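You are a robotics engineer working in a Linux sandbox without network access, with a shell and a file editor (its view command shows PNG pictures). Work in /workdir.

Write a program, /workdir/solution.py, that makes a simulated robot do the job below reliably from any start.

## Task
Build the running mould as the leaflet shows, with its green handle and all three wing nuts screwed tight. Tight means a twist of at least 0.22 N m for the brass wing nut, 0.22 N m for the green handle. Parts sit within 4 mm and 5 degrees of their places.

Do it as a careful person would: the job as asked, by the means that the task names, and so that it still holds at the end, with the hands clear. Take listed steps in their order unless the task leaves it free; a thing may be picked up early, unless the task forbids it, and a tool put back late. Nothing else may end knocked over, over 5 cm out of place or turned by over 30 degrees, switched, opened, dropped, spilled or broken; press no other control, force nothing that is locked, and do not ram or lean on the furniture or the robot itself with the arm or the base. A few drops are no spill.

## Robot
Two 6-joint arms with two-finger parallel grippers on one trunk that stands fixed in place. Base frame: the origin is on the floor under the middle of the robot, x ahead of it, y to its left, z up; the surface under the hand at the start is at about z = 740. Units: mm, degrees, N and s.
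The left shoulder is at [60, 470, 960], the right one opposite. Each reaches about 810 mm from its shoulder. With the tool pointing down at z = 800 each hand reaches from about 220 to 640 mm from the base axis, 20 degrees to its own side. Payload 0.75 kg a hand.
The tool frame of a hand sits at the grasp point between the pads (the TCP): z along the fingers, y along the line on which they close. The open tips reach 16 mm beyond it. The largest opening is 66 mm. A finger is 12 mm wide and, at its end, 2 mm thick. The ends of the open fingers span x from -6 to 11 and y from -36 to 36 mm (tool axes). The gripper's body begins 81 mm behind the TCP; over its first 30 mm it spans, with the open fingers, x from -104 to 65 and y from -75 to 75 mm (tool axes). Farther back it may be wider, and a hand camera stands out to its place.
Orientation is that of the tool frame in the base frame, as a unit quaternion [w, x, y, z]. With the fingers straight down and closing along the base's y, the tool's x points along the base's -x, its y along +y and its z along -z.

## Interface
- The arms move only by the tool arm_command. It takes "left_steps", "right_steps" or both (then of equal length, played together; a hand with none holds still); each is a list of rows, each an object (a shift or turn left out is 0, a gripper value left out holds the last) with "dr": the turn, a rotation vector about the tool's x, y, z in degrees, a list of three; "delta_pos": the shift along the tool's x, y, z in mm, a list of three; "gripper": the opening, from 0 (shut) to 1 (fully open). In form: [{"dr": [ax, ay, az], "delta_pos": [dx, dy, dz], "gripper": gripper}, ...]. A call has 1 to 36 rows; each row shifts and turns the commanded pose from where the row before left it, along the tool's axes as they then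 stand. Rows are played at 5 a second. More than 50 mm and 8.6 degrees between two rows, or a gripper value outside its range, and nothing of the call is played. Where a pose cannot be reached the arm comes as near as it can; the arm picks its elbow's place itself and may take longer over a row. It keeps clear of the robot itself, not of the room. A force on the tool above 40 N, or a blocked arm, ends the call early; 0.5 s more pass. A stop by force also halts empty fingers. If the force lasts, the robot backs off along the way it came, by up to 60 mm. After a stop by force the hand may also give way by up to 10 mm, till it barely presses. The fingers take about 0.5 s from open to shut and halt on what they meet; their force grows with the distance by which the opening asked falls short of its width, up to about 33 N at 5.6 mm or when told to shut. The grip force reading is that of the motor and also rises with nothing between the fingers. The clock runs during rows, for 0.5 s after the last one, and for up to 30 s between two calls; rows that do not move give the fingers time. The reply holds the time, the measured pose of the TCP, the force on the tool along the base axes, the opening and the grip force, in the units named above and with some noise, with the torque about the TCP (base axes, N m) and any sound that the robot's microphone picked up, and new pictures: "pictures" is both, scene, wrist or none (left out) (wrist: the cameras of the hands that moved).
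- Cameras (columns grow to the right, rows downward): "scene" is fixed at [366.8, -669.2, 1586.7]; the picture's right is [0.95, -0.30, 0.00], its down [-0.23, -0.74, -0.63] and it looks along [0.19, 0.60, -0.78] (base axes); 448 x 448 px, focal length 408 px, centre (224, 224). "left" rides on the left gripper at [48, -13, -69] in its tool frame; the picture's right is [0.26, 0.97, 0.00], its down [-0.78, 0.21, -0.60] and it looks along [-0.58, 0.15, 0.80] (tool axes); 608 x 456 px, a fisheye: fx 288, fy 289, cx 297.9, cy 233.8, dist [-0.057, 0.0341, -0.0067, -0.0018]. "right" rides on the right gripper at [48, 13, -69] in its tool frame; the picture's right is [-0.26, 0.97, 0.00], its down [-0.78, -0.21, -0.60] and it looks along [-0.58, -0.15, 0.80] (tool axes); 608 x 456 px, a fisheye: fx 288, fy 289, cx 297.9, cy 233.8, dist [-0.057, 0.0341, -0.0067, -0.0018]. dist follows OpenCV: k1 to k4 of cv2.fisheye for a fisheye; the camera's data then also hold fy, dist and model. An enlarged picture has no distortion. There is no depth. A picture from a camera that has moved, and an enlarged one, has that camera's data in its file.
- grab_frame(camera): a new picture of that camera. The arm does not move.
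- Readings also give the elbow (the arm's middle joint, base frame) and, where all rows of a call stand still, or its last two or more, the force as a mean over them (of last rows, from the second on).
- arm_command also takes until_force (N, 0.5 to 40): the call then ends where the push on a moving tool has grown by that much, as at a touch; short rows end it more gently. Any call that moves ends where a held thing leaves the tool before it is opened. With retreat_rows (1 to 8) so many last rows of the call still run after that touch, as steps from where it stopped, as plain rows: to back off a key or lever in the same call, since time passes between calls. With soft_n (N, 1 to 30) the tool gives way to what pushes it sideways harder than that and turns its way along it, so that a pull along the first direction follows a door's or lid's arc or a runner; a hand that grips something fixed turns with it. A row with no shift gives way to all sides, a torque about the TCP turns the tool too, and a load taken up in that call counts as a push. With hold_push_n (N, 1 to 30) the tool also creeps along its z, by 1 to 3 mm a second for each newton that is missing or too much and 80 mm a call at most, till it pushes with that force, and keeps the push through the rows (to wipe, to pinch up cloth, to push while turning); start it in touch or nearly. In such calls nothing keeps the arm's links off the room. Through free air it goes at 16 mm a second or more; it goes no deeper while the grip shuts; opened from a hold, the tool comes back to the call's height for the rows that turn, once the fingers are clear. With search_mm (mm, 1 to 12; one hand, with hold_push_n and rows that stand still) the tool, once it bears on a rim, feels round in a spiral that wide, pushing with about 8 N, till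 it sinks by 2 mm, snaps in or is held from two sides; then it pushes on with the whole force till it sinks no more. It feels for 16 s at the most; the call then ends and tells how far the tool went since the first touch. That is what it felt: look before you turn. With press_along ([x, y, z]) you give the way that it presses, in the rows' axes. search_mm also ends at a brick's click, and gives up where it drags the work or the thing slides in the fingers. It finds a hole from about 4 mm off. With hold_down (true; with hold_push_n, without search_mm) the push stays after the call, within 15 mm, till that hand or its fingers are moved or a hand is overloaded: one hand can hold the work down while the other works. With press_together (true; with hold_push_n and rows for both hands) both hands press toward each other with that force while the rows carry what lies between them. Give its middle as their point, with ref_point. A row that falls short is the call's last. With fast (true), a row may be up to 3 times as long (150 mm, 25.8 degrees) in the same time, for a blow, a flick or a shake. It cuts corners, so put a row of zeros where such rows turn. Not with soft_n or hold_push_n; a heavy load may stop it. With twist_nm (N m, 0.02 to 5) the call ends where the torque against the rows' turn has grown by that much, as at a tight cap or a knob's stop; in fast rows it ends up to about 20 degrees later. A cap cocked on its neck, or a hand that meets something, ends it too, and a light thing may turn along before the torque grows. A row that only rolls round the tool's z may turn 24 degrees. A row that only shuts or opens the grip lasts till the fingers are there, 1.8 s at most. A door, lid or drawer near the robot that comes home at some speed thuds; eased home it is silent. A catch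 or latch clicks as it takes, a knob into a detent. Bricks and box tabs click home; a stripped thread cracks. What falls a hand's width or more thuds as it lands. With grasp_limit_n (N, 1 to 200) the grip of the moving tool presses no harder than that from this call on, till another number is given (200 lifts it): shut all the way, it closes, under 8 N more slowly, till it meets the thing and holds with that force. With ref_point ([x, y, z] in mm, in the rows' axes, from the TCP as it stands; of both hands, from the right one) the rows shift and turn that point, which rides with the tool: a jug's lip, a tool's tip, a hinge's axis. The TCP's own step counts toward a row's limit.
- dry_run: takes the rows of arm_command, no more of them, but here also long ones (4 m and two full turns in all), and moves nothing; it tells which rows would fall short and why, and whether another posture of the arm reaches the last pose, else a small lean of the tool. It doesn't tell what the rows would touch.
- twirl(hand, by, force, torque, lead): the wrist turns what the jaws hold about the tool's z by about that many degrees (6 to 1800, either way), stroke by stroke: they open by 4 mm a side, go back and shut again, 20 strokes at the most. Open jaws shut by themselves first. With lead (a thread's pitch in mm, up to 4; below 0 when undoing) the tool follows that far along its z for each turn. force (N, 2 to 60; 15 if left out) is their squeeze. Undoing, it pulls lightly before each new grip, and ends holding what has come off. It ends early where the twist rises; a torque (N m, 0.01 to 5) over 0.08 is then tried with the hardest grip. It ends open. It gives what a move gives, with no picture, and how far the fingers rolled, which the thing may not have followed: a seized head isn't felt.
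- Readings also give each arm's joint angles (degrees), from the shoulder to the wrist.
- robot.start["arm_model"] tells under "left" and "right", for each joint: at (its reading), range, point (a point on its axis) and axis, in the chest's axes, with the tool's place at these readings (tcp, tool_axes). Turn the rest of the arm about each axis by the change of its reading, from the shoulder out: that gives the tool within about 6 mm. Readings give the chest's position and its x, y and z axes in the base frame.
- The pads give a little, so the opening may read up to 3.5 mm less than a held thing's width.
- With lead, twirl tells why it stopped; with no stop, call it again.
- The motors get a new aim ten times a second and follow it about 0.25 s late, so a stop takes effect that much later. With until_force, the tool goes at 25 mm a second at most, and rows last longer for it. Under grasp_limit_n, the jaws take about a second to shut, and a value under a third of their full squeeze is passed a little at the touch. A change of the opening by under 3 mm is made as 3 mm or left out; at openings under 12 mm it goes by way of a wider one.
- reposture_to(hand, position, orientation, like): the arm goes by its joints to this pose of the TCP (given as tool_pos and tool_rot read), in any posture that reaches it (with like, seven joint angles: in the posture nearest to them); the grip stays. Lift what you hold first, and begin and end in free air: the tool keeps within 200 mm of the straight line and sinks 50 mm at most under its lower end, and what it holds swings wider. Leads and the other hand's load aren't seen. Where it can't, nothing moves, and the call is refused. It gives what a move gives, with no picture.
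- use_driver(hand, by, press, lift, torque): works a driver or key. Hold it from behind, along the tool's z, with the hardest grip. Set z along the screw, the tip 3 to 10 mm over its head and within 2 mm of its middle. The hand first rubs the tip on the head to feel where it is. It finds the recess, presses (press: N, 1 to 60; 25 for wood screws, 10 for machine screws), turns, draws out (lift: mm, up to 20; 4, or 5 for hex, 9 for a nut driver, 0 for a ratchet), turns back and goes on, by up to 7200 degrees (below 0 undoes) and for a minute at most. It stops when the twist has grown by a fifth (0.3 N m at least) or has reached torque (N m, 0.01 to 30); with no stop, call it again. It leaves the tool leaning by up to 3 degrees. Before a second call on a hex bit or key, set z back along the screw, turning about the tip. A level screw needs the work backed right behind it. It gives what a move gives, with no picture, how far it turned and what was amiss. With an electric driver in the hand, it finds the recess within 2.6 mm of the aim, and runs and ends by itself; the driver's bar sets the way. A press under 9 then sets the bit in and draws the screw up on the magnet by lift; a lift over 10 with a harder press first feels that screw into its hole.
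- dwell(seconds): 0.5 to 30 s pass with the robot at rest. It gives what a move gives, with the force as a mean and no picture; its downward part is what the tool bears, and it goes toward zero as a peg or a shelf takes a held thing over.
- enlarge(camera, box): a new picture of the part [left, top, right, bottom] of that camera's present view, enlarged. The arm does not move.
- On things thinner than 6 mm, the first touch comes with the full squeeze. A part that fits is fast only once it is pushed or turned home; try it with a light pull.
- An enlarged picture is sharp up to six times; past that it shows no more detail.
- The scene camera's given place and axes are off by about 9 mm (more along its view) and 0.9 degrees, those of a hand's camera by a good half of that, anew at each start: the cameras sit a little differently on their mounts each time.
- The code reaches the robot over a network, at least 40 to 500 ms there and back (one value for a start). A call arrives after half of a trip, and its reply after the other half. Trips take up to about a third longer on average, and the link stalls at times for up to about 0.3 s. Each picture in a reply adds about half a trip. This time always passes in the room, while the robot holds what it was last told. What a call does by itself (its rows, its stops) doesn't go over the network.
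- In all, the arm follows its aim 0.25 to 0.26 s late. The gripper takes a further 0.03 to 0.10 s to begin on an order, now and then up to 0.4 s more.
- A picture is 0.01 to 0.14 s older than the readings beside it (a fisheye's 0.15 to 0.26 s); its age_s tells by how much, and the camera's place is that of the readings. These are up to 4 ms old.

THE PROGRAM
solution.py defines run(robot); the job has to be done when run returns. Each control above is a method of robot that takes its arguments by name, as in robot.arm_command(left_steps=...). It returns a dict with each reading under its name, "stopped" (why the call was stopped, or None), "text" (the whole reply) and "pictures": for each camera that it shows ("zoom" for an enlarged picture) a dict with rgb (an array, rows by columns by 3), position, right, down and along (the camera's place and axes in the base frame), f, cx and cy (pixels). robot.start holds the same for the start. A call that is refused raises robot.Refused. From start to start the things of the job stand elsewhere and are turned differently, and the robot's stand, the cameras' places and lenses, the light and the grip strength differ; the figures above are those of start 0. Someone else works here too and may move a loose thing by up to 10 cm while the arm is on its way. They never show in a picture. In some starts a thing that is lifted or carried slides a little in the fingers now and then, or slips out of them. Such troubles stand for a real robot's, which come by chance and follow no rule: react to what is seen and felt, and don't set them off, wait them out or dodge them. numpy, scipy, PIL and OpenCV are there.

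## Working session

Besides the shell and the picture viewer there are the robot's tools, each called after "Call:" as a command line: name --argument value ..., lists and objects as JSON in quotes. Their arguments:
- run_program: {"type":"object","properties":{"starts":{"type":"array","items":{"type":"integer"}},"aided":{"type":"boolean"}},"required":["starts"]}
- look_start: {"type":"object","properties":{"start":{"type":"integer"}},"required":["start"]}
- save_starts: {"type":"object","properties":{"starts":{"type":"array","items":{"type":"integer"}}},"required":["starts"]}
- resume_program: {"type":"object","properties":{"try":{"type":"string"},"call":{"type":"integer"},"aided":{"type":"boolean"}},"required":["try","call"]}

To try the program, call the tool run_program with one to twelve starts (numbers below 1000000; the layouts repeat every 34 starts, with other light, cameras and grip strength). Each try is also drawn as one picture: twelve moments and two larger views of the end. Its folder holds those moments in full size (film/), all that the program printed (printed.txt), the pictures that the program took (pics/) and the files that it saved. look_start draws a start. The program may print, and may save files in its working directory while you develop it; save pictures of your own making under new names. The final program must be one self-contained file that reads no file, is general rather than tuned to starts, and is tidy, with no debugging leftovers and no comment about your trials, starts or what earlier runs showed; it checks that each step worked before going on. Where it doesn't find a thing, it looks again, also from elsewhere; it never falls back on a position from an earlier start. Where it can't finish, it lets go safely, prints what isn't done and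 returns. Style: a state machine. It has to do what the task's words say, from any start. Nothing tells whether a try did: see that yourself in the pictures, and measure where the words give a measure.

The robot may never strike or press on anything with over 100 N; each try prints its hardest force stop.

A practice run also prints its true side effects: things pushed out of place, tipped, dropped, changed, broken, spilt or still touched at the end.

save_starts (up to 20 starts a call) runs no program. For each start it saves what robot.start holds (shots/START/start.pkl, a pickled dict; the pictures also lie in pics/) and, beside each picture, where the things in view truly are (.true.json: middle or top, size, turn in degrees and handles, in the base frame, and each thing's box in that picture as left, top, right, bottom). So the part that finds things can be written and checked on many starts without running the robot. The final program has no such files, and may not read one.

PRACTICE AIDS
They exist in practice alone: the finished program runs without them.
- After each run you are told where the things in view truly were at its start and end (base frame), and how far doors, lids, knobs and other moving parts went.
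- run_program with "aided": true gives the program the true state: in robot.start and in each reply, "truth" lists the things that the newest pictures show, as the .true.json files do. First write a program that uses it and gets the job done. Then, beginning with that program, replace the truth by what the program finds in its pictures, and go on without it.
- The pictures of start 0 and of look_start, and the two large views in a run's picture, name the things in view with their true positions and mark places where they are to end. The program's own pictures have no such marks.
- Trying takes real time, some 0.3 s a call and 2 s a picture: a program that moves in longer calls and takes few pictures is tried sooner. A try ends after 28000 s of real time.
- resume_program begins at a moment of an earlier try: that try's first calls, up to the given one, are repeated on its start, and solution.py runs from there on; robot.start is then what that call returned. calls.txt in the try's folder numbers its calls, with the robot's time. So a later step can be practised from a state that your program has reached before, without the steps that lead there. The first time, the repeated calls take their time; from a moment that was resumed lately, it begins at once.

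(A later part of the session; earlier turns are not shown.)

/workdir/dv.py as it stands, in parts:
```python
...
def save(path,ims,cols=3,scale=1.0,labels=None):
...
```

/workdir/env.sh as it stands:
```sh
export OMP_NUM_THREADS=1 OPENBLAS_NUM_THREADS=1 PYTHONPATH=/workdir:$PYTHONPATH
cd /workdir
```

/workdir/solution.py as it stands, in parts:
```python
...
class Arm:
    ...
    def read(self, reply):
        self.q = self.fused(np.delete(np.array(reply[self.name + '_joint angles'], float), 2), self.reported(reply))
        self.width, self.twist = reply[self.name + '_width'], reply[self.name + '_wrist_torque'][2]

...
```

Call:
run_program --starts '[423548,427539,665183,356458,362669,613508,16167,502693,55036,645899]' --aided false

```text
start 423548: the program ran to its end; ended at 3469 s after 1864 calls; force stops 0; side effects: none; picture: runs/066_start423548/film.png
truly, at the start (base frame, mm): mould slipper middle [514.0, -24.0, 791.0], turned 149.0 degrees; mould stock middle [455.0, 151.0, 791.0], turned -98.0 degrees; zinc template middle [534.0, 405.0, 784.0], turned 18.0 degrees; red brace middle [336.0, -31.0, 746.0], turned 103.0 degrees; red brace middle [525.0, -459.0, 746.0], turned -88.0 degrees; green handle middle [386.0, -239.0, 757.0], turned -77.0 degrees; brass wing nut middle [309.0, -432.0, 748.0], turned 93.0 degrees; brass wing nut middle [742.0, -287.0, 748.0], turned 30.0 degrees; brass wing nut middle [409.0, -316.0, 748.0], turned -72.0 degrees; template rest middle [497.0, 361.0, 781.0], turned -109.0 degrees
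truly, at the end (base frame, mm): mould slipper middle [414.0, 78.0, 791.0], turned 25.0 degrees; mould stock middle [387.0, 136.0, 791.0], turned 25.0 degrees; zinc template middle [383.0, 147.0, 777.0], turned 24.0 degrees; red brace middle [434.0, 163.0, 830.0], turned -27.0 degrees; red brace middle [335.0, 118.0, 818.0], turned 77.0 degrees; green handle middle [410.0, 85.0, 834.0], turned 30.0 degrees; brass wing nut middle [314.0, 32.0, 834.0], turned 55.0 degrees; brass wing nut middle [514.0, 124.0, 846.0], turned -31.0 degrees; brass wing nut middle [356.0, 205.0, 845.0], turned -29.0 degrees
HANDLE: screwed down; the wrist read up to 0.54 N m
HANDLE: screwed down; the wrist read up to 0.51 N m
LOW_NUT: the slipper is not where it was
LOW_NUT: the slipper does not show its nut where it was
LOW_NUT: screwed down; the wrist read up to 0.71 N m
HIGH_NUT: screwed down; the wrist read up to 0.62 N m
STOCK_NUT: screwed down; the wrist read up to 0.64 N m
All steps are done.

start 427539: the program ran to its end; ended at 2676 s after 1618 calls; force stops 0; side effects: none; picture: runs/066_start427539/film.png
truly, at the start (base frame, mm): mould slipper middle [429.0, 30.0, 791.0], turned -70.0 degrees; mould stock middle [424.0, 222.0, 791.0], turned -87.0 degrees; zinc template middle [506.0, 464.0, 744.0], turned -92.0 degrees; red brace middle [606.0, 56.0, 746.0], turned 64.0 degrees; red brace middle [494.0, -287.0, 746.0], turned -157.0 degrees; green handle middle [534.0, -162.0, 757.0], turned 40.0 degrees; brass wing nut middle [411.0, -159.0, 748.0], turned 79.0 degrees; brass wing nut middle [306.0, -276.0, 748.0], turned 120.0 degrees; brass wing nut middle [602.0, -80.0, 748.0], turned -31.0 degrees; template rest middle [488.0, 350.0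, 781.0], turned -90.0 degrees; leaflet middle [812.0, -117.0, 873.0], turned -85.0 degrees
truly, at the end (base frame, mm): mould slipper middle [323.0, -46.0, 791.0], turned -105.0 degrees; mould stock middle [385.0, -63.0, 791.0], turned -106.0 degrees; zinc template middle [397.0, -66.0, 777.0], turned -106.0 degrees; red brace middle [377.0, -116.0, 830.0], turned -157.0 degrees; red brace middle [406.0, -11.0, 818.0], turned 127.0 degrees; green handle middle [331.0, -48.0, 834.0], turned 167.0 degrees; brass wing nut middle [352.0, 60.0, 834.0], turned 148.0 degrees; brass wing nut middle [295.0, -152.0, 846.0], turned 72.0 degrees
SLIPPER: the brace has slipped out of the fingers
SLIPPER: the brace has slipped out of the fingers
HANDLE: screwed down; the wrist read up to 0.59 N m
LOW_NUT: screwed down; the wrist read up to 0.68 N m
HIGH_NUT: screwed down; the wrist read up to 0.65 N m
STOCK_NUT: screwed down; the wrist read up to 0.91 N m
All steps are done.

start 665183: the program ran to its end; ended at 2786 s after 1592 calls; force stops 0; side effects: none; picture: runs/066_start665183/film.png
truly, at the start (base frame, mm): mould slipper middle [348.0, -49.0, 791.0], turned 105.0 degrees; mould stock middle [438.0, 118.0, 791.0], turned -88.0 degrees; zinc template middle [435.0, 271.0, 744.0], turned 87.0 degrees; red brace middle [704.0, -329.0, 746.0], turned -84.0 degrees; red brace middle [348.0, -336.0, 746.0], turned 106.0 degrees; green handle middle [613.0, -456.0, 757.0], turned -7.0 degrees; brass wing nut middle [455.0, -374.0, 748.0], turned 24.0 degrees; brass wing nut middle [439.0, -215.0, 748.0], turned 81.0 degrees; brass wing nut middle [465.0, -36.0, 748.0], turned 27.0 degrees; template rest middle [488.0, 350.0, 781.0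], turned -90.0 degrees
truly, at the end (base frame, mm): mould slipper middle [356.0, -45.0, 791.0], turned -113.0 degrees; mould stock middle [416.0, -70.0, 791.0], turned -113.0 degrees; zinc template middle [427.0, -74.0, 777.0], turned -113.0 degrees; red brace middle [442.0, -21.0, 818.0], turned -60.0 degrees; red brace middle [400.0, -122.0, 830.0], turned 16.0 degrees; green handle middle [364.0, -48.0, 834.0], turned 80.0 degrees; brass wing nut middle [314.0, -146.0, 846.0], turned -107.0 degrees; brass wing nut middle [486.0, -99.0, 845.0], turned -124.0 degrees; brass wing nut middle [399.0, 56.0, 834.0], turned -30.0 degrees; template rest middle [488.0, 350.0, 781.0], turned -90.0 degrees
HANDLE: the handle is not where it was
HANDLE: screwed down; the wrist read up to 0.52 N m
LOW_NUT: screwed down; the wrist read up to 0.76 N m
HIGH_NUT: screwed down; the wrist read up to 0.61 N m
STOCK_NUT: screwed down; the wrist read up to 0.62 N m
All steps are done.

start 356458: the program ran to its end; ended at 6581 s after 4140 calls; force stops 0; side effects: none; picture: runs/066_start356458/film.png
truly, at the start (base frame, mm): mould slipper middle [444.0, 45.0, 791.0], turned -127.0 degrees; mould stock middle [412.0, 215.0, 791.0], turned -77.0 degrees; zinc template middle [461.0, 485.0, 752.0], turned -55.0 degrees; red brace middle [417.0, -272.0, 746.0], turned 78.0 degrees; red brace middle [259.0, -369.0, 746.0], turned 86.0 degrees; green handle middle [584.0, -313.0, 757.0], turned 69.0 degrees; brass wing nut middle [288.0, -104.0, 748.0], turned 34.0 degrees; brass wing nut middle [603.0, -433.0, 748.0], turned -72.0 degrees; brass wing nut middle [350.0, -393.0, 748.0], turned 94.0 degrees
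truly, at the end (base frame, mm): mould slipper middle [382.0, 43.0, 791.0], turned -177.0 degrees; mould stock middle [387.0, -21.0, 791.0], turned -176.0 degrees; zinc template middle [388.0, -33.0, 777.0], turned -175.0 degrees; red brace middle [442.0, -24.0, 818.0], turned -124.0 degrees; red brace middle [333.0, -29.0, 830.0], turned 132.0 degrees; green handle middle [382.0, 35.0, 834.0], turned 5.0 degrees; brass wing nut middle [458.0, -225.0, 747.0], turned 74.0 degrees; brass wing nut middle [603.0, -433.0, 748.0], turned -72.0 degrees; brass wing nut middle [350.0, -393.0, 748.0], turned 94.0 degrees
HANDLE: the handle has slipped out of the fingers
HANDLE: screwed down; the wrist read up to 0.61 N m
HANDLE: screwed down; the wrist read up to 0.60 N m
HANDLE: screwed down; the wrist read up to 0.63 N m
HANDLE: screwed down; the wrist read up to 0.48 N m
LOW_BRACE: the brace does not go over its studs
LOW_BRACE: the brace does not go over its studs
LOW_BRACE: the brace does not go over its studs
LOW_BRACE: the brace does not go over its studs
LOW_BRACE: the brace does not go over its studs
LOW_NUT: the nut is not where it was
LOW_NUT: the nut is not where it was
LOW_NUT: the nut is not where it was
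LOW_NUT: the nut is not where it was
LOW_NUT: the nut is not where it was
LOW_NUT: the nut is not where it was
LOW_NUT: the nut is not where it was
LOW_NUT: the nut is not where it was
Not done: low nut, high nut, stock nut

start 362669: the program ran to its end; ended at 3616 s after 1725 calls; force stops 0; side effects: none; picture: runs/066_start362669/film.png
truly, at the start (base frame, mm): mould slipper middle [470.0, -6.0, 791.0], turned -28.0 degrees; mould stock middle [519.0, 141.0, 791.0], turned -104.0 degrees; zinc template middle [398.0, 373.0, 783.0], turned -33.0 degrees; red brace middle [447.0, -196.0, 746.0], turned -37.0 degrees; red brace middle [335.0, -437.0, 746.0], turned -53.0 degrees; green handle middle [595.0, -162.0, 757.0], turned 156.0 degrees; brass wing nut middle [670.0, -350.0, 748.0], turned -159.0 degrees; brass wing nut middle [461.0, -402.0, 748.0], turned -44.0 degrees; brass wing nut middle [275.0, -206.0, 748.0], turned -34.0 degrees; template rest middle [363.0, 315.0, 781.0], turned -100.0 degrees
truly, at the end (base frame, mm): mould slipper middle [352.0, -35.0, 791.0], turned -33.0 degrees; mould stock middle [388.0, 20.0, 791.0], turned -33.0 degrees; zinc template middle [394.0, 30.0, 777.0], turned -33.0 degrees; red brace middle [344.0, 55.0, 818.0], turned -161.0 degrees; red brace middle [437.0, -5.0, 830.0], turned -84.0 degrees; green handle middle [357.0, -28.0, 834.0], turned -86.0 degrees; brass wing nut middle [428.0, 83.0, 845.0], turned -29.0 degrees; brass wing nut middle [445.0, -94.0, 846.0], turned -113.0 degrees; brass wing nut middle [260.0, 24.0, 834.0], turned -39.0 degrees; template rest middle [363.0, 315.0, 781.0], turned -100.0 degrees
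HANDLE: screwed down; the wrist read up to 0.67 N m
HIGH_BRACE: the brace has slipped out of the fingers
LOW_NUT: the nut has slipped out of the fingers
LOW_NUT: screwed down; the wrist read up to 0.62 N m
HIGH_NUT: screwed down; the wrist read up to 0.64 N m
STOCK_NUT: screwed down; the wrist read up to 0.70 N m
All steps are done.

start 613508: the program ran to its end; ended at 2864 s after 1684 calls; force stops 0; side effects: none; picture: runs/066_start613508/film.png
truly, at the start (base frame, mm): mould slipper middle [521.0, 88.0, 791.0], turned 17.0 degrees; mould stock middle [506.0, 200.0, 791.0], turned -91.0 degrees; zinc template middle [512.0, 388.0, 783.0], turned -30.0 degrees; red brace middle [392.0, -102.0, 746.0], turned -124.0 degrees; red brace middle [378.0, -391.0, 746.0], turned -84.0 degrees; green handle middle [589.0, -265.0, 757.0], turned 100.0 degrees; brass wing nut middle [310.0, -279.0, 748.0], turned 180.0 degrees; brass wing nut middle [275.0, -441.0, 748.0], turned -4.0 degrees; brass wing nut middle [501.0, -274.0, 748.0], turned 144.0 degrees; template rest middle [459.0, 332.0, 781.0], turned -95.0 degrees
truly, at the end (base frame, mm): mould slipper middle [300.0, 95.0, 791.0], turned -81.0 degrees; mould stock middle [364.0, 105.0, 791.0], turned -81.0 degrees; zinc template middle [377.0, 106.0, 777.0], turned -81.0 degrees; red brace middle [362.0, 159.0, 818.0], turned -29.0 degrees; red brace middle [377.0, 52.0, 830.0], turned 47.0 degrees; green handle middle [308.0, 96.0, 834.0], turned 94.0 degrees; brass wing nut middle [283.0, 204.0, 834.0], turned -22.0 degrees; brass wing nut middle [317.0, -14.0, 846.0], turned -94.0 degrees; brass wing nut middle [439.0, 116.0, 845.0], turned -22.0 degrees; template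 rest middle [459.0, 331.0, 781.0], turned -95.0 degrees
HANDLE: screwed down; the wrist read up to 0.42 N m
LOW_NUT: screwed down; the wrist read up to 0.63 N m
HIGH_NUT: screwed down; the wrist read up to 0.61 N m
STOCK_NUT: screwed down; the wrist read up to 0.62 N m
All steps are done.

start 16167: the program ran to its end; ended at 2816 s after 1485 calls; force stops 0; side effects: none; picture: runs/066_start16167/film.png
truly, at the start (base frame, mm): mould slipper middle [437.0, 91.0, 791.0], turned -179.0 degrees; mould stock middle [464.0, 263.0, 791.0], turned -95.0 degrees; zinc template middle [352.0, 389.0, 757.0], turned -8.0 degrees; red brace middle [231.0, -289.0, 746.0], turned 100.0 degrees; red brace middle [509.0, -278.0, 746.0], turned 34.0 degrees; green handle middle [564.0, -419.0, 757.0], turned 63.0 degrees; brass wing nut middle [477.0, -384.0, 748.0], turned 85.0 degrees; brass wing nut middle [369.0, -352.0, 748.0], turned 68.0 degrees; brass wing nut middle [428.0, -114.0, 748.0], turned 76.0 degrees; template rest middle [484.0, 378.0, 781.0], turned -98.0 degrees; leaflet middle [732.0, 27.0, 873.0], turned -96.0 degrees
truly, at the end (base frame, mm): mould slipper middle [346.0, 107.0, 791.0], turned 177.0 degrees; mould stock middle [342.0, 42.0, 791.0], turned 177.0 degrees; zinc template middle [341.0, 31.0, 777.0], turned 177.0 degrees; red brace middle [287.0, 39.0, 830.0], turned -55.0 degrees; red brace middle [396.0, 34.0, 818.0], turned 49.0 degrees; green handle middle [346.0, 99.0, 834.0], turned -144.0 degrees; brass wing nut middle [338.0, -33.0, 845.0], turned 69.0 degrees; brass wing nut middle [236.0, 112.0, 846.0], turned -51.0 degrees; brass wing nut middle [456.0, 102.0, 834.0], turned -19.0 degrees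; template rest middle [484.0, 378.0, 781.0], turned -98.0 degrees
SLIPPER: the brace is not where it was
HANDLE: screwed down; the wrist read up to 0.57 N m
LOW_NUT: screwed down; the wrist read up to 0.62 N m
HIGH_NUT: screwed down; the wrist read up to 0.73 N m
STOCK_NUT: screwed down; the wrist read up to 0.65 N m
All steps are done.

start 502693: the program ran to its end; ended at 3069 s after 1520 calls; force stops 0; side effects: none; picture: runs/066_start502693/film.png
truly, at the start (base frame, mm): mould slipper middle [386.0, 17.0, 791.0], turned 76.0 degrees; mould stock middle [596.0, 116.0, 791.0], turned -118.0 degrees; zinc template middle [625.0, 407.0, 748.0], turned 168.0 degrees; red brace middle [616.0, -127.0, 746.0], turned 118.0 degrees; red brace middle [588.0, -460.0, 746.0], turned 127.0 degrees; green handle middle [434.0, -368.0, 757.0], turned 63.0 degrees; brass wing nut middle [442.0, -302.0, 748.0], turned -173.0 degrees; brass wing nut middle [363.0, -382.0, 748.0], turned -8.0 degrees; brass wing nut middle [461.0, -242.0, 748.0], turned -119.0 degrees
truly, at the end (base frame, mm): mould slipper middle [340.0, -74.0, 791.0], turned -104.0 degrees; mould stock middle [403.0, -89.0, 791.0], turned -103.0 degrees; zinc template middle [414.0, -92.0, 777.0], turned -103.0 degrees; red brace middle [421.0, -38.0, 818.0], turned -51.0 degrees; red brace middle [395.0, -142.0, 830.0], turned -155.0 degrees; green handle middle [348.0, -76.0, 834.0], turned 176.0 degrees; brass wing nut middle [314.0, -181.0, 846.0], turned -112.0 degrees; brass wing nut middle [476.0, -107.0, 845.0], turned 58.0 degrees; brass wing nut middle [366.0, 33.0, 834.0], turned -32.0 degrees
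TEMPLATE: the template has slipped out of the fingers
HANDLE: screwed down; the wrist read up to 0.63 N m
LOW_NUT: screwed down; the wrist read up to 0.61 N m
HIGH_NUT: screwed down; the wrist read up to 0.67 N m
STOCK_NUT: screwed down; the wrist read up to 0.69 N m
All steps are done.

start 55036: the program ran to its end; ended at 2587 s after 1468 calls; force stops 0; side effects: none; picture: runs/066_start55036/film.png
truly, at the start (base frame, mm): mould slipper middle [487.0, 97.0, 791.0], turned -53.0 degrees; mould stock middle [397.0, 323.0, 791.0], turned -123.0 degrees; zinc template middle [406.0, 565.0, 744.0], turned -91.0 degrees; red brace middle [531.0, -239.0, 746.0], turned -175.0 degrees; red brace middle [274.0, 23.0, 746.0], turned -92.0 degrees; green handle middle [322.0, -298.0, 757.0], turned -122.0 degrees; brass wing nut middle [478.0, -387.0, 748.0], turned 78.0 degrees; brass wing nut middle [449.0, -101.0, 748.0], turned -22.0 degrees; brass wing nut middle [435.0, -172.0, 748.0], turned -25.0 degrees; template rest middle [387.0, 450.0, 781.0], turned -90.0 degrees
truly, at the end (base frame, mm): mould slipper middle [323.0, 10.0, 791.0], turned 38.0 degrees; mould stock middle [284.0, 60.0, 791.0], turned 38.0 degrees; zinc template middle [277.0, 70.0, 777.0], turned 38.0 degrees; red brace middle [238.0, 32.0, 818.0], turned -91.0 degrees; red brace middle [325.0, 97.0, 830.0], turned 166.0 degrees; green handle middle [318.0, 16.0, 834.0], turned 81.0 degrees; brass wing nut middle [236.0, -57.0, 834.0], turned -90.0 degrees; brass wing nut middle [238.0, 120.0, 845.0], turned -48.0 degrees; brass wing nut middle [410.0, 77.0, 846.0], turned -42.0 degrees; template rest middle [387.0, 450.0, 781.0], turned -90.0 degrees
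HANDLE: screwed down; the wrist read up to 0.61 N m
LOW_NUT: screwed down; the wrist read up to 0.64 N m
HIGH_NUT: the nut is not where it was
HIGH_NUT: screwed down; the wrist read up to 0.61 N m
STOCK_NUT: screwed down; the wrist read up to 0.72 N m
All steps are done.

start 645899: the program ran to its end; ended at 2321 s after 1391 calls; force stops 0; side effects: none; picture: runs/066_start645899/film.png
truly, at the start (base frame, mm): mould slipper middle [345.0, 26.0, 791.0], turned -105.0 degrees; mould stock middle [528.0, 226.0, 791.0], turned -70.0 degrees; zinc template middle [361.0, 394.0, 789.0], turned -90.0 degrees; red brace middle [539.0, 54.0, 746.0], turned -177.0 degrees; red brace middle [575.0, -387.0, 746.0], turned -139.0 degrees; green handle middle [433.0, -220.0, 757.0], turned 34.0 degrees; brass wing nut middle [313.0, -314.0, 748.0], turned 58.0 degrees; brass wing nut middle [575.0, -80.0, 748.0], turned -159.0 degrees; brass wing nut middle [477.0, -60.0, 748.0], turned -60.0 degrees; template rest middle [362.0, 394.0, 781.0], turned -90.0 degrees
truly, at the end (base frame, mm): mould slipper middle [298.0, 137.0, 791.0], turned -79.0 degrees; mould stock middle [362.0, 149.0, 791.0], turned -79.0 degrees; zinc template middle [374.0, 151.0, 777.0], turned -79.0 degrees; red brace middle [357.0, 203.0, 818.0], turned 153.0 degrees; red brace middle [379.0, 97.0, 830.0], turned -131.0 degrees; green handle middle [306.0, 138.0, 834.0], turned -16.0 degrees; brass wing nut middle [320.0, 29.0, 846.0], turned -93.0 degrees; brass wing nut middle [437.0, 163.0, 845.0], turned -21.0 degrees; brass wing nut middle [277.0, 245.0, 834.0], turned -17.0 degrees; template rest middle [362.0, 393.0, 781.0], turned -90.0 degrees
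HANDLE: screwed down; the wrist read up to 0.54 N m
LOW_NUT: screwed down; the wrist read up to 0.61 N m
HIGH_NUT: screwed down; the wrist read up to 0.70 N m
STOCK_NUT: screwed down; the wrist read up to 0.61 N m
All steps are done.
```

```bash
. /workdir/env.sh; cd /workdir; ls runs | tail -12; cat t_end.py; ls runs/066_start356458 | head -20; ls runs/066_start356458/pics | wc -l
```

```text
065_start624056
065_start671930
066_start16167
066_start356458
066_start362669
066_start423548
066_start427539
066_start502693
066_start55036
066_start613508
066_start645899
066_start665183
import numpy as np
from lib import PLACES,State,SHAPES,apply,azimuth
E={22024:((290,-57,-103),(353,-72,-102),(365,-74,-102),(370,-18,130),(346,-126,26),(297,-59),(314,50),(265,-165),(427,-88)),
533396:((395,86,34),(360,139,34),(353,150,34),(311,114,-95),(402,173,162),(390,93),None,(486,148),(318,202)),
460326:((336,-79,-102),(399,-91,-101),(411,-94,-101),(416,-38,131),(394,-146,26),(344,-80),(359,29),(314,-186),(473,-106)),
624056:((358,28,32),(323,82,32),(317,92,32),(275,57,-96),(367,115,161),(353,34),(265,-31),(450,87),(283,146)),
623627:((337,90,-80),(400,100,-81),(412,102,-81),(396,154,152),(415,47,-132),(344,91),(318,198),(356,-19),(475,112)),
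16367:((307,68,-84),(371,74,-84),(383,75,-84),(372,130,148),(383,21,44),(315,69),(296,177),(319,-41),(446,82)),
519143:((337,88,-81),(402,97,-82),(414,98,-82),(399,152,-29),(416,45,47),(345,89),(321,197),(354,-21),(477,107)),
671930:((334,-48,-102),(397,-62,-102),(408,-64,-102),(413,-8,130),(392,-117,-153),(342,-50),(357,59),(312,-156),(471,-77)),
256049:((341,-86,-103),(404,-101,-103),(415,-104,-103),(422,-50,-51),(398,-155,25),(349,-88),(366,21),(317,-194),(477,-118)),
326767:((289,70,-81),(354,79,-81),(366,81,-81),(351,134,151),(367,27,47),(297,71),(273,178),(306,-39),(428,90)),
483190:((338,95,-82),(403,103,-83),(415,104,-83),(401,158,149),(416,50,46),(346,96),(324,204),(353,-14),(478,113))}
nom=[(apply(p.seats[0],(SHAPES[p.part].corners.min(0)+SHAPES[p.part].corners.max(0))/2)[:2],azimuth(p.seats[0][:3,0])) for p in PLACES.values()]
nom=[nom[i] for i in (0,1,2,4,5,3,6,7,8)]
for s,e in E.items():
    a=np.radians(e[0][2]); R=np.array([[np.cos(a),np.sin(a)],[-np.sin(a),np.cos(a)]]); d=[];t=[]
    for p,(n,y) in zip(e[1:],nom[1:]):
        if p is None: continue
        d.append(np.linalg.norm(R@np.subtract(p[:2],e[0][:2])-(n-nom[0][0])))
        if len(p)>2: t.append(abs((p[2]-e[0][2]-y+90)%180-90))
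    print(s,np.round(d,1),'max deg',round(max(t),1))
calls.txt
film
film.png
pics
printed.txt
solution.py
2950
```

View /workdir/runs/066_start356458/film.png

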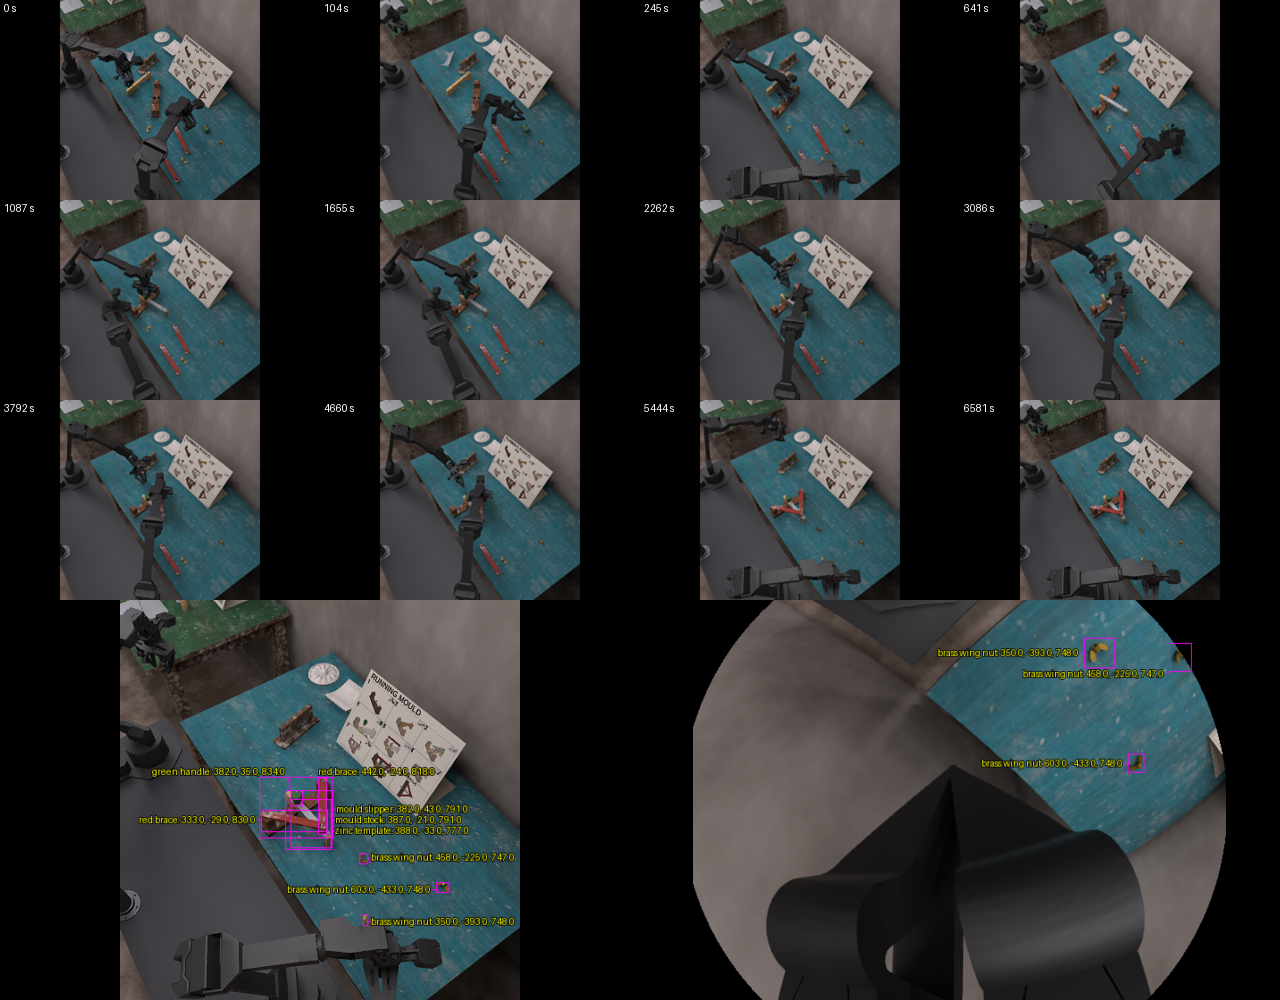

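```bash
. /workdir/env.sh; cd /workdir; ls -ld --time-style=full-iso runs/066_*/film.png solution.py | awk '{print $7,$9}'
for d in runs/066_*; do cmp -s $d/solution.py solution.py || echo "differs $d"; done
python - <<'E'
import re
s=open('t_end.py').read()
new='''E={423548:((414,78,25),(387,136,25),(383,147,24),(335,118,77),(434,163,-27),(410,85),(314,32),(514,124),(356,205)),
427539:((323,-46,-105),(385,-63,-106),(397,-66,-106),(406,-11,127),(377,-116,-157),(331,-48),(352,60),(295,-152),None),
665183:((356,-45,-113),(416,-70,-113),(427,-74,-113),(442,-21,-60),(400,-122,16),(364,-48),(399,56),(314,-146),(486,-99)),
356458:((382,43,-177),(387,-21,-176),(388,-33,-175),(442,-24,-124),(333,-29,132),(382,35),None,None,None),
362669:((352,-35,-33),(388,20,-33),(394,30,-33),(344,55,-161),(437,-5,-84),(357,-28),(260,24),(445,-94),(428,83)),
613508:((300,95,-81),(364,105,-81),(377,106,-81),(362,159,-29),(377,52,47),(308,96),(283,204),(317,-14),(439,116)),
16167:((346,107,177),(342,42,177),(341,31,177),(396,34,49),(287,39,-55),(346,99),(456,102),(236,112),(338,-33)),
502693:((340,-74,-104),(403,-89,-103),(414,-92,-103),(421,-38,-51),(395,-142,-155),(348,-76),(366,33),(314,-181),(476,-107)),
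55036:((323,10,38),(284,60,38),(277,70,38),(238,32,-91),(325,97,166),(318,16),(236,-57),(410,77),(238,120)),
645899:((298,137,-79),(362,149,-79),(374,151,-79),(357,203,153),(379,97,-131),(306,138),(277,245),(320,29),(437,163))}
'''
exec(s[:s.index('E={')]+new+s[s.index('nom=[(apply'):])
E
echo; ls runs/066_start427539/film; ls runs/066_start427539/pics/*.png | tail -6; echo; head -3 runs/066_start356458/calls.txt | cut -c1-200; tail -3 runs/066_start356458/calls.txt | cut -c1-200; ls runs/066_start356458/film; ls runs/066_start356458/pics/*.png | tail -12
```

```text
00:00:00.000000000 runs/066_start16167/film.png
00:00:00.000000000 runs/066_start356458/film.png
00:00:00.000000000 runs/066_start362669/film.png
00:00:00.000000000 runs/066_start423548/film.png
00:00:00.000000000 runs/066_start427539/film.png
00:00:00.000000000 runs/066_start502693/film.png
00:00:00.000000000 runs/066_start55036/film.png
00:00:00.000000000 runs/066_start613508/film.png
00:00:00.000000000 runs/066_start645899/film.png
00:00:00.000000000 runs/066_start665183/film.png
07:17:41.772259961 solution.py
423548 [0.5 1.4 0.5 1.7 0.7 0.6 0.6 1.2] max deg 1.0
427539 [0.4 0.2 1.2 1.4 0.3 0.6 0.5] max deg 1.0
665183 [0.7 1.1 0.7 1.4 0.6 0.3 1.  1.3] max deg 1.2
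356458 [1.7 2.  1.4 2.4 0.4] max deg 2.0
362669 [1.3 0.9 1.3 1.5 0.7 0.9 1.2 0.6] max deg 0.8
613508 [0.3 1.7 1.9 0.8 0.3 0.4 0.4 1.2] max deg 0.2
16167 [0.9 1.1 1.3 1.1 0.4 0.8 0.8 0.7] max deg 0.2
502693 [0.7 0.6 0.5 2.3 0.2 0.7 0.7 0.9] max deg 1.2
55036 [1.1 1.1 1.6 2.7 0.3 0.8 0.8 1.2] max deg 0.8
645899 [0.8 1.1 1.6 1.9 0.5 0.  1.  1.7] max deg 0.2

00_0s.png
01_56s.png
02_113s.png
03_254s.png
04_408s.png
05_627s.png
06_905s.png
07_1127s.png
08_1394s.png
09_1810s.png
10_2227s.png
11_2676s.png
runs/066_start427539/pics/988_left.png
runs/066_start427539/pics/991_right.png
runs/066_start427539/pics/992_left.png
runs/066_start427539/pics/995_right.png
runs/066_start427539/pics/996_left.png
runs/066_start427539/pics/999_right.png

1 0.9 s reposture_to
2 6.2 s arm_command
3 7.2 s reposture_to
4138 6575.0 s arm_command
4139 6575.3 s grab_frame
4140 6580.4 s arm_command
00_0s.png
01_104s.png
02_245s.png
03_641s.png
04_1087s.png
05_1655s.png
06_2262s.png
07_3086s.png
08_3792s.png
09_4660s.png
10_5444s.png
11_6581s.png
runs/066_start356458/pics/900_left.png
runs/066_start356458/pics/904_left.png
runs/066_start356458/pics/907_left.png
runs/066_start356458/pics/910_left.png
runs/066_start356458/pics/913_left.png
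runs/066_start356458/pics/916_left.png
runs/066_start356458/pics/929_left.png
runs/066_start356458/pics/932_left.png
runs/066_start356458/pics/958_left.png
runs/066_start356458/pics/981_left.png
runs/066_start356458/pics/992_left.png
runs/066_start356458/pics/998_left.png
```

View /workdir/runs/066_start427539/film.png

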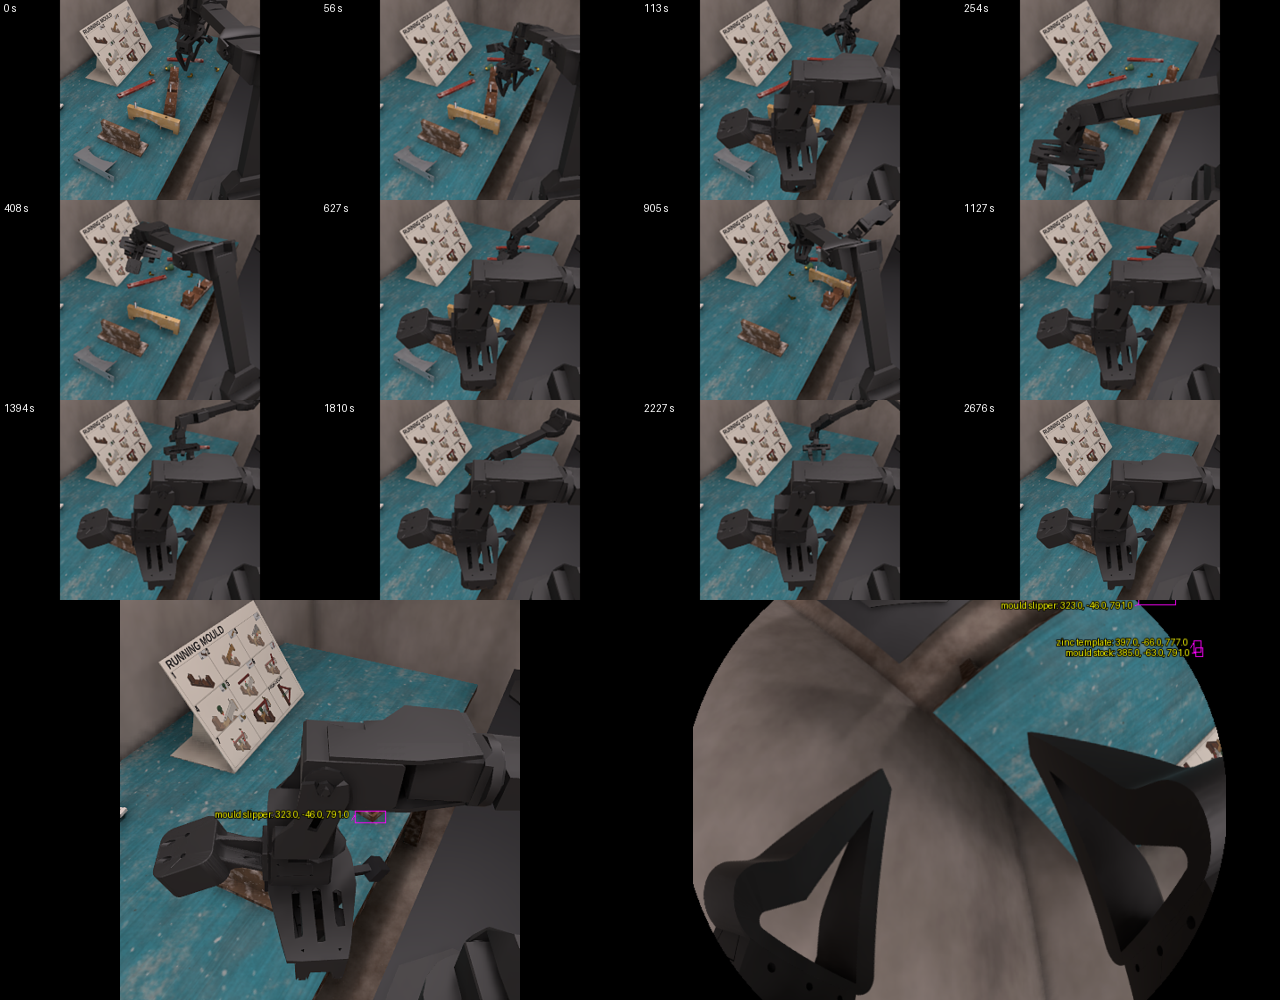

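```bash
. /workdir/env.sh; cd /workdir; python - <<'E'
import glob,os,re
from PIL import Image,ImageDraw
def pics(s):
    return sorted(glob.glob(f'runs/066_start{s}/pics/*.png'),key=lambda p:int(os.path.basename(p).split('_')[0]))
def sheet(ps,name,cols,w=456,h=342):
    rows=-(-len(ps)//cols); im=Image.new('RGB',(cols*w,rows*h))
    for i,p in enumerate(ps):
        t=Image.open(p).convert('RGB').resize((w,h)); ImageDraw.Draw(t).text((4,4),p.split('start')[1].replace('/pics',''),fill='yellow'); im.paste(t,(i%cols*w,i//cols*h))
    im.save(name)
sheet([p for p in pics(427539) if 'scene' not in p][-6:],'tmp/end_427539.png',3,608,456)
sheet([[p for p in pics(s) if 'scene' not in p][-1] for s in (423548,665183,362669,613508,16167,502693,55036,645899)],'tmp/end_066.png',4)
P=pics(356458); print([os.path.basename(p) for p in P if 'scene' in p][-25:]); print([os.path.basename(p) for p in P][-5:])
E
grep -n -i -E "thud|sound" runs/066_start356458/printed.txt runs/066_start356458/calls.txt | head; awk '$2>5250 && $2<5460' runs/066_start356458/calls.txt | awk 'NR%12==1'
```

```text
['000_scene.png']
['4213_right.png', '4217_right.png', '4220_right.png', '4223_right.png', '4227_right.png']
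3552 5251.1 s arm_command
3564 5280.7 s arm_command
3576 5301.9 s arm_command
3588 5329.5 s arm_command
3600 5354.1 s grab_frame
3612 5394.3 s arm_command
3624 5416.5 s arm_command
3636 5444.1 s arm_command
```

View /workdir/tmp/end_427539.png

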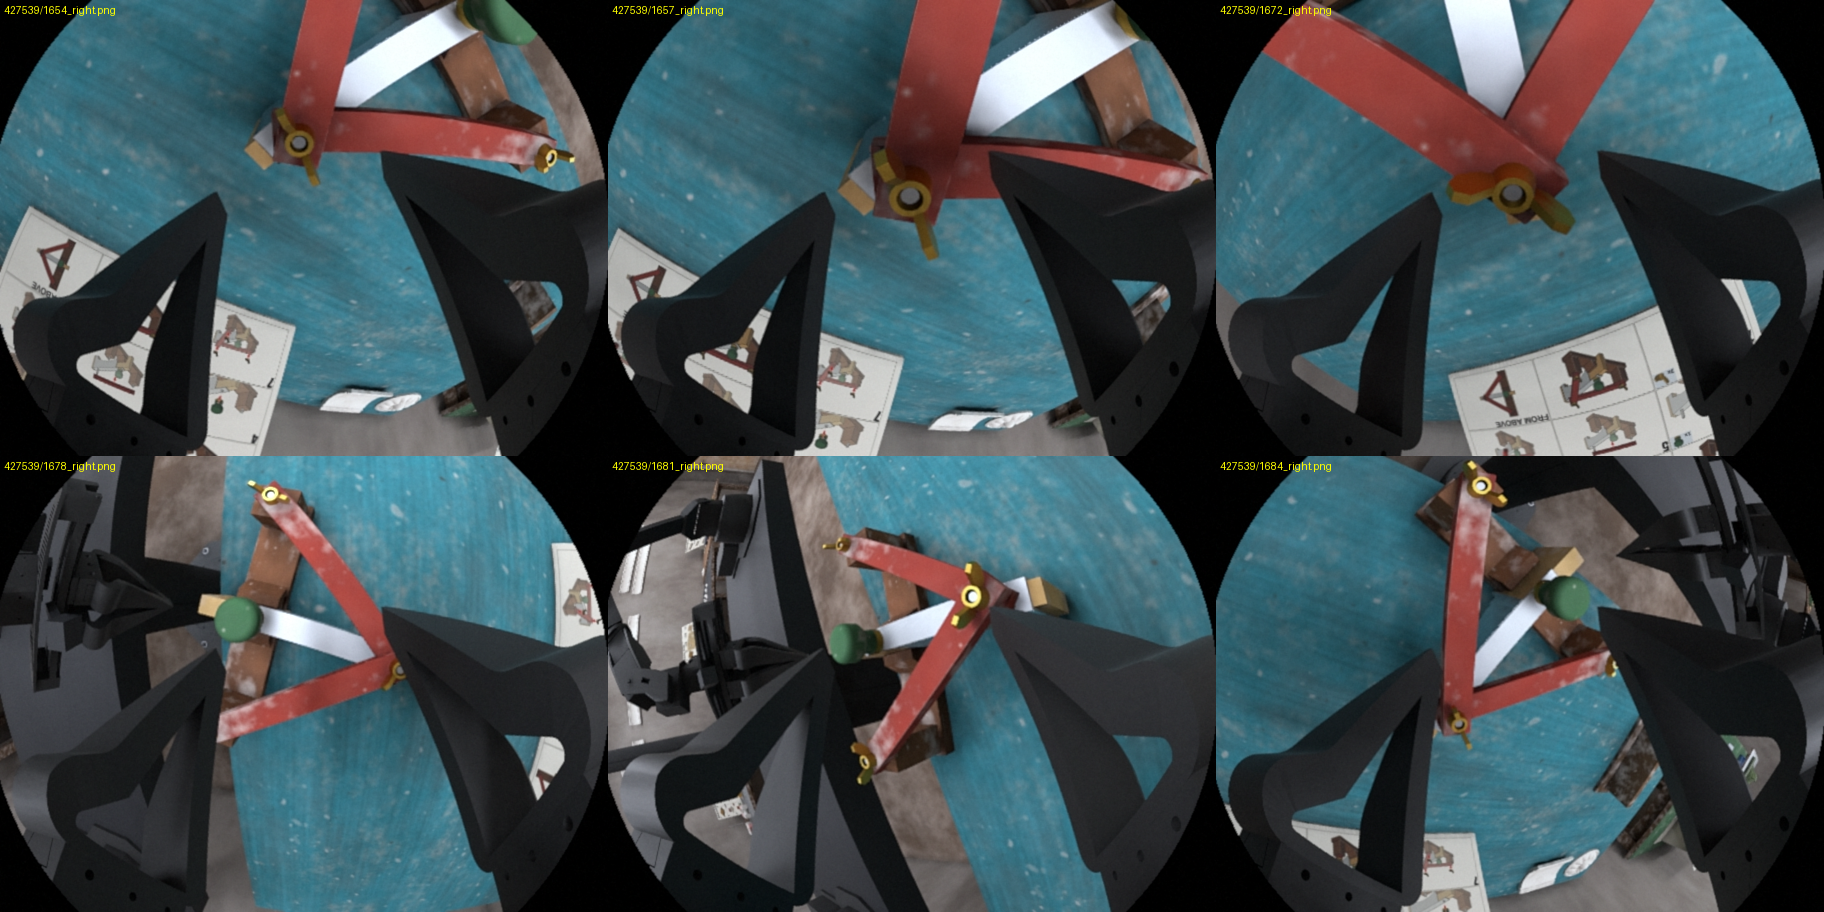

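View /workdir/tmp/end_066.png

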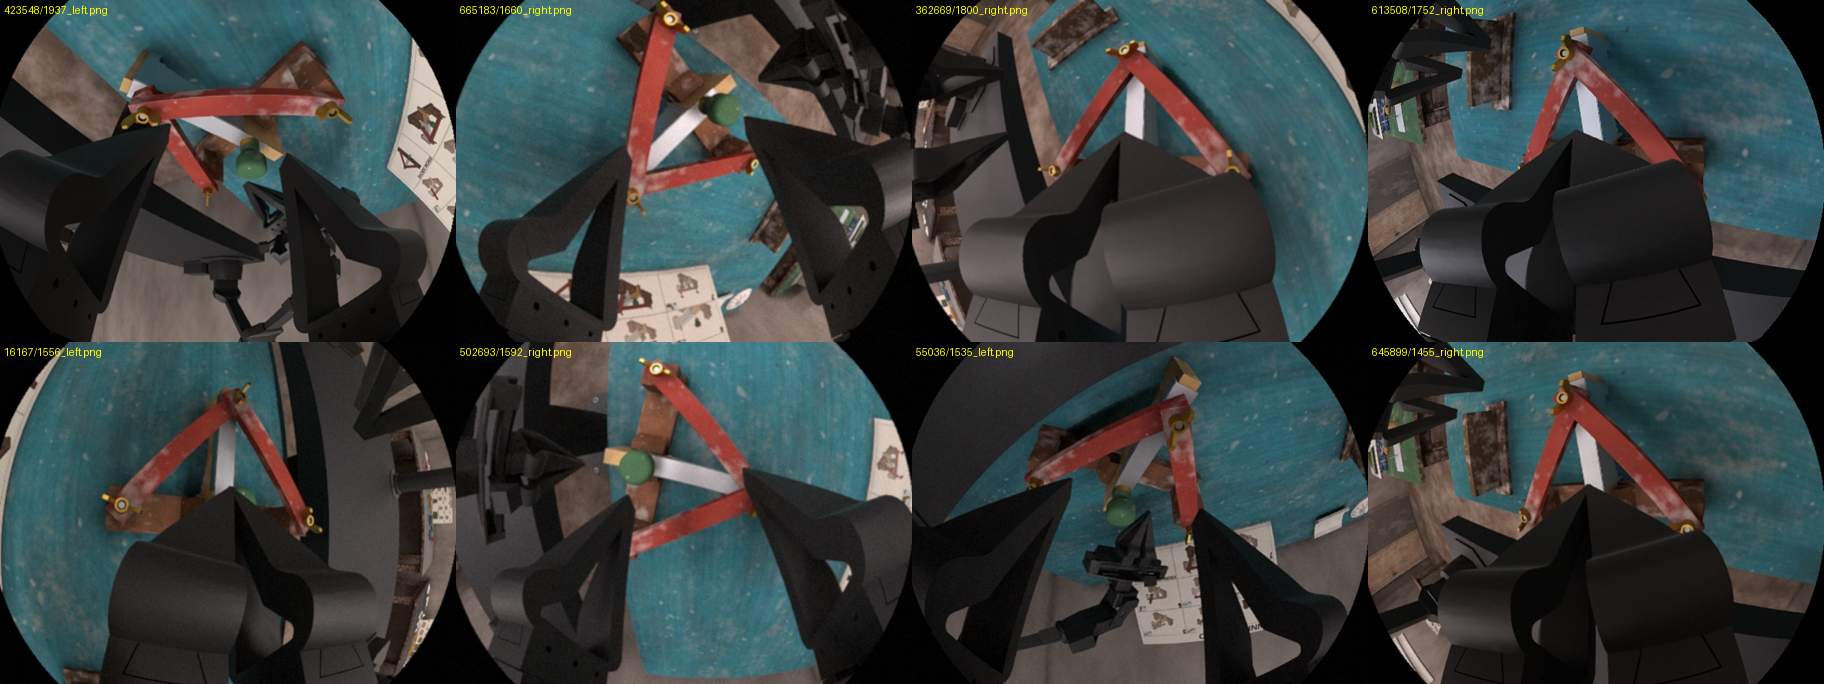

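```bash
. /workdir/env.sh; cd /workdir; python - <<'E'
import glob,os
from PIL import Image,ImageDraw
def pics(s):
    return sorted(glob.glob(f'runs/066_start{s}/pics/*.png'),key=lambda p:int(os.path.basename(p).split('_')[0]))
im=Image.new('RGB',(1600,800))
a=pics(427539)[-6:]; b=pics(665183)[-6:]
print([os.path.basename(p) for p in a],[os.path.basename(p) for p in b])
for r,ps in enumerate((a,b)):
    for i,(k,(x,y),h) in enumerate(((0,(299,143),60),(2,(298,195),80),(4,(363,140),60),(5,(242,268),40))):
        t=Image.open(ps[k]).convert('RGB').crop((x-h,y-h,x+h,y+h)).resize((400,400),Image.LANCZOS)
        ImageDraw.Draw(t).text((4,4),ps[k].split('start')[1].replace('/pics',''),fill='yellow'); im.paste(t,(i*400,r*400))
im.save('tmp/nut_zoom.png')
P=[p for p in pics(356458) if int(os.path.basename(p).split('_')[0])>3560]
ps=P[::max(1,len(P)//30)][:30]; w,h=304,228
im=Image.new('RGB',(6*w,5*h))
for i,p in enumerate(ps):
    t=Image.open(p).convert('RGB').resize((w,h)); ImageDraw.Draw(t).text((4,4),os.path.basename(p),fill='yellow'); im.paste(t,(i%6*w,i//6*h))
im.save('tmp/fail_356458.png')
F=sorted(glob.glob('runs/066_start356458/film/*.png'))
im=Image.new('RGB',(4*448,2*448))
for i,p in enumerate([F[k] for k in (0,3,5,6,8,9,10,11)]):
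    t=Image.open(p).convert('RGB').resize((448,448)).crop((150,170,374,394)).resize((448,448),Image.LANCZOS); ImageDraw.Draw(t).text((4,4),os.path.basename(p),fill='yellow'); im.paste(t,(i%4*448,i//4*448))
im.save('tmp/fail_film.png')
E
```

```text
['1654_right.png', '1657_right.png', '1672_right.png', '1678_right.png', '1681_right.png', '1684_right.png'] ['1624_right.png', '1627_right.png', '1648_right.png', '1654_right.png', '1657_right.png', '1660_right.png']
```

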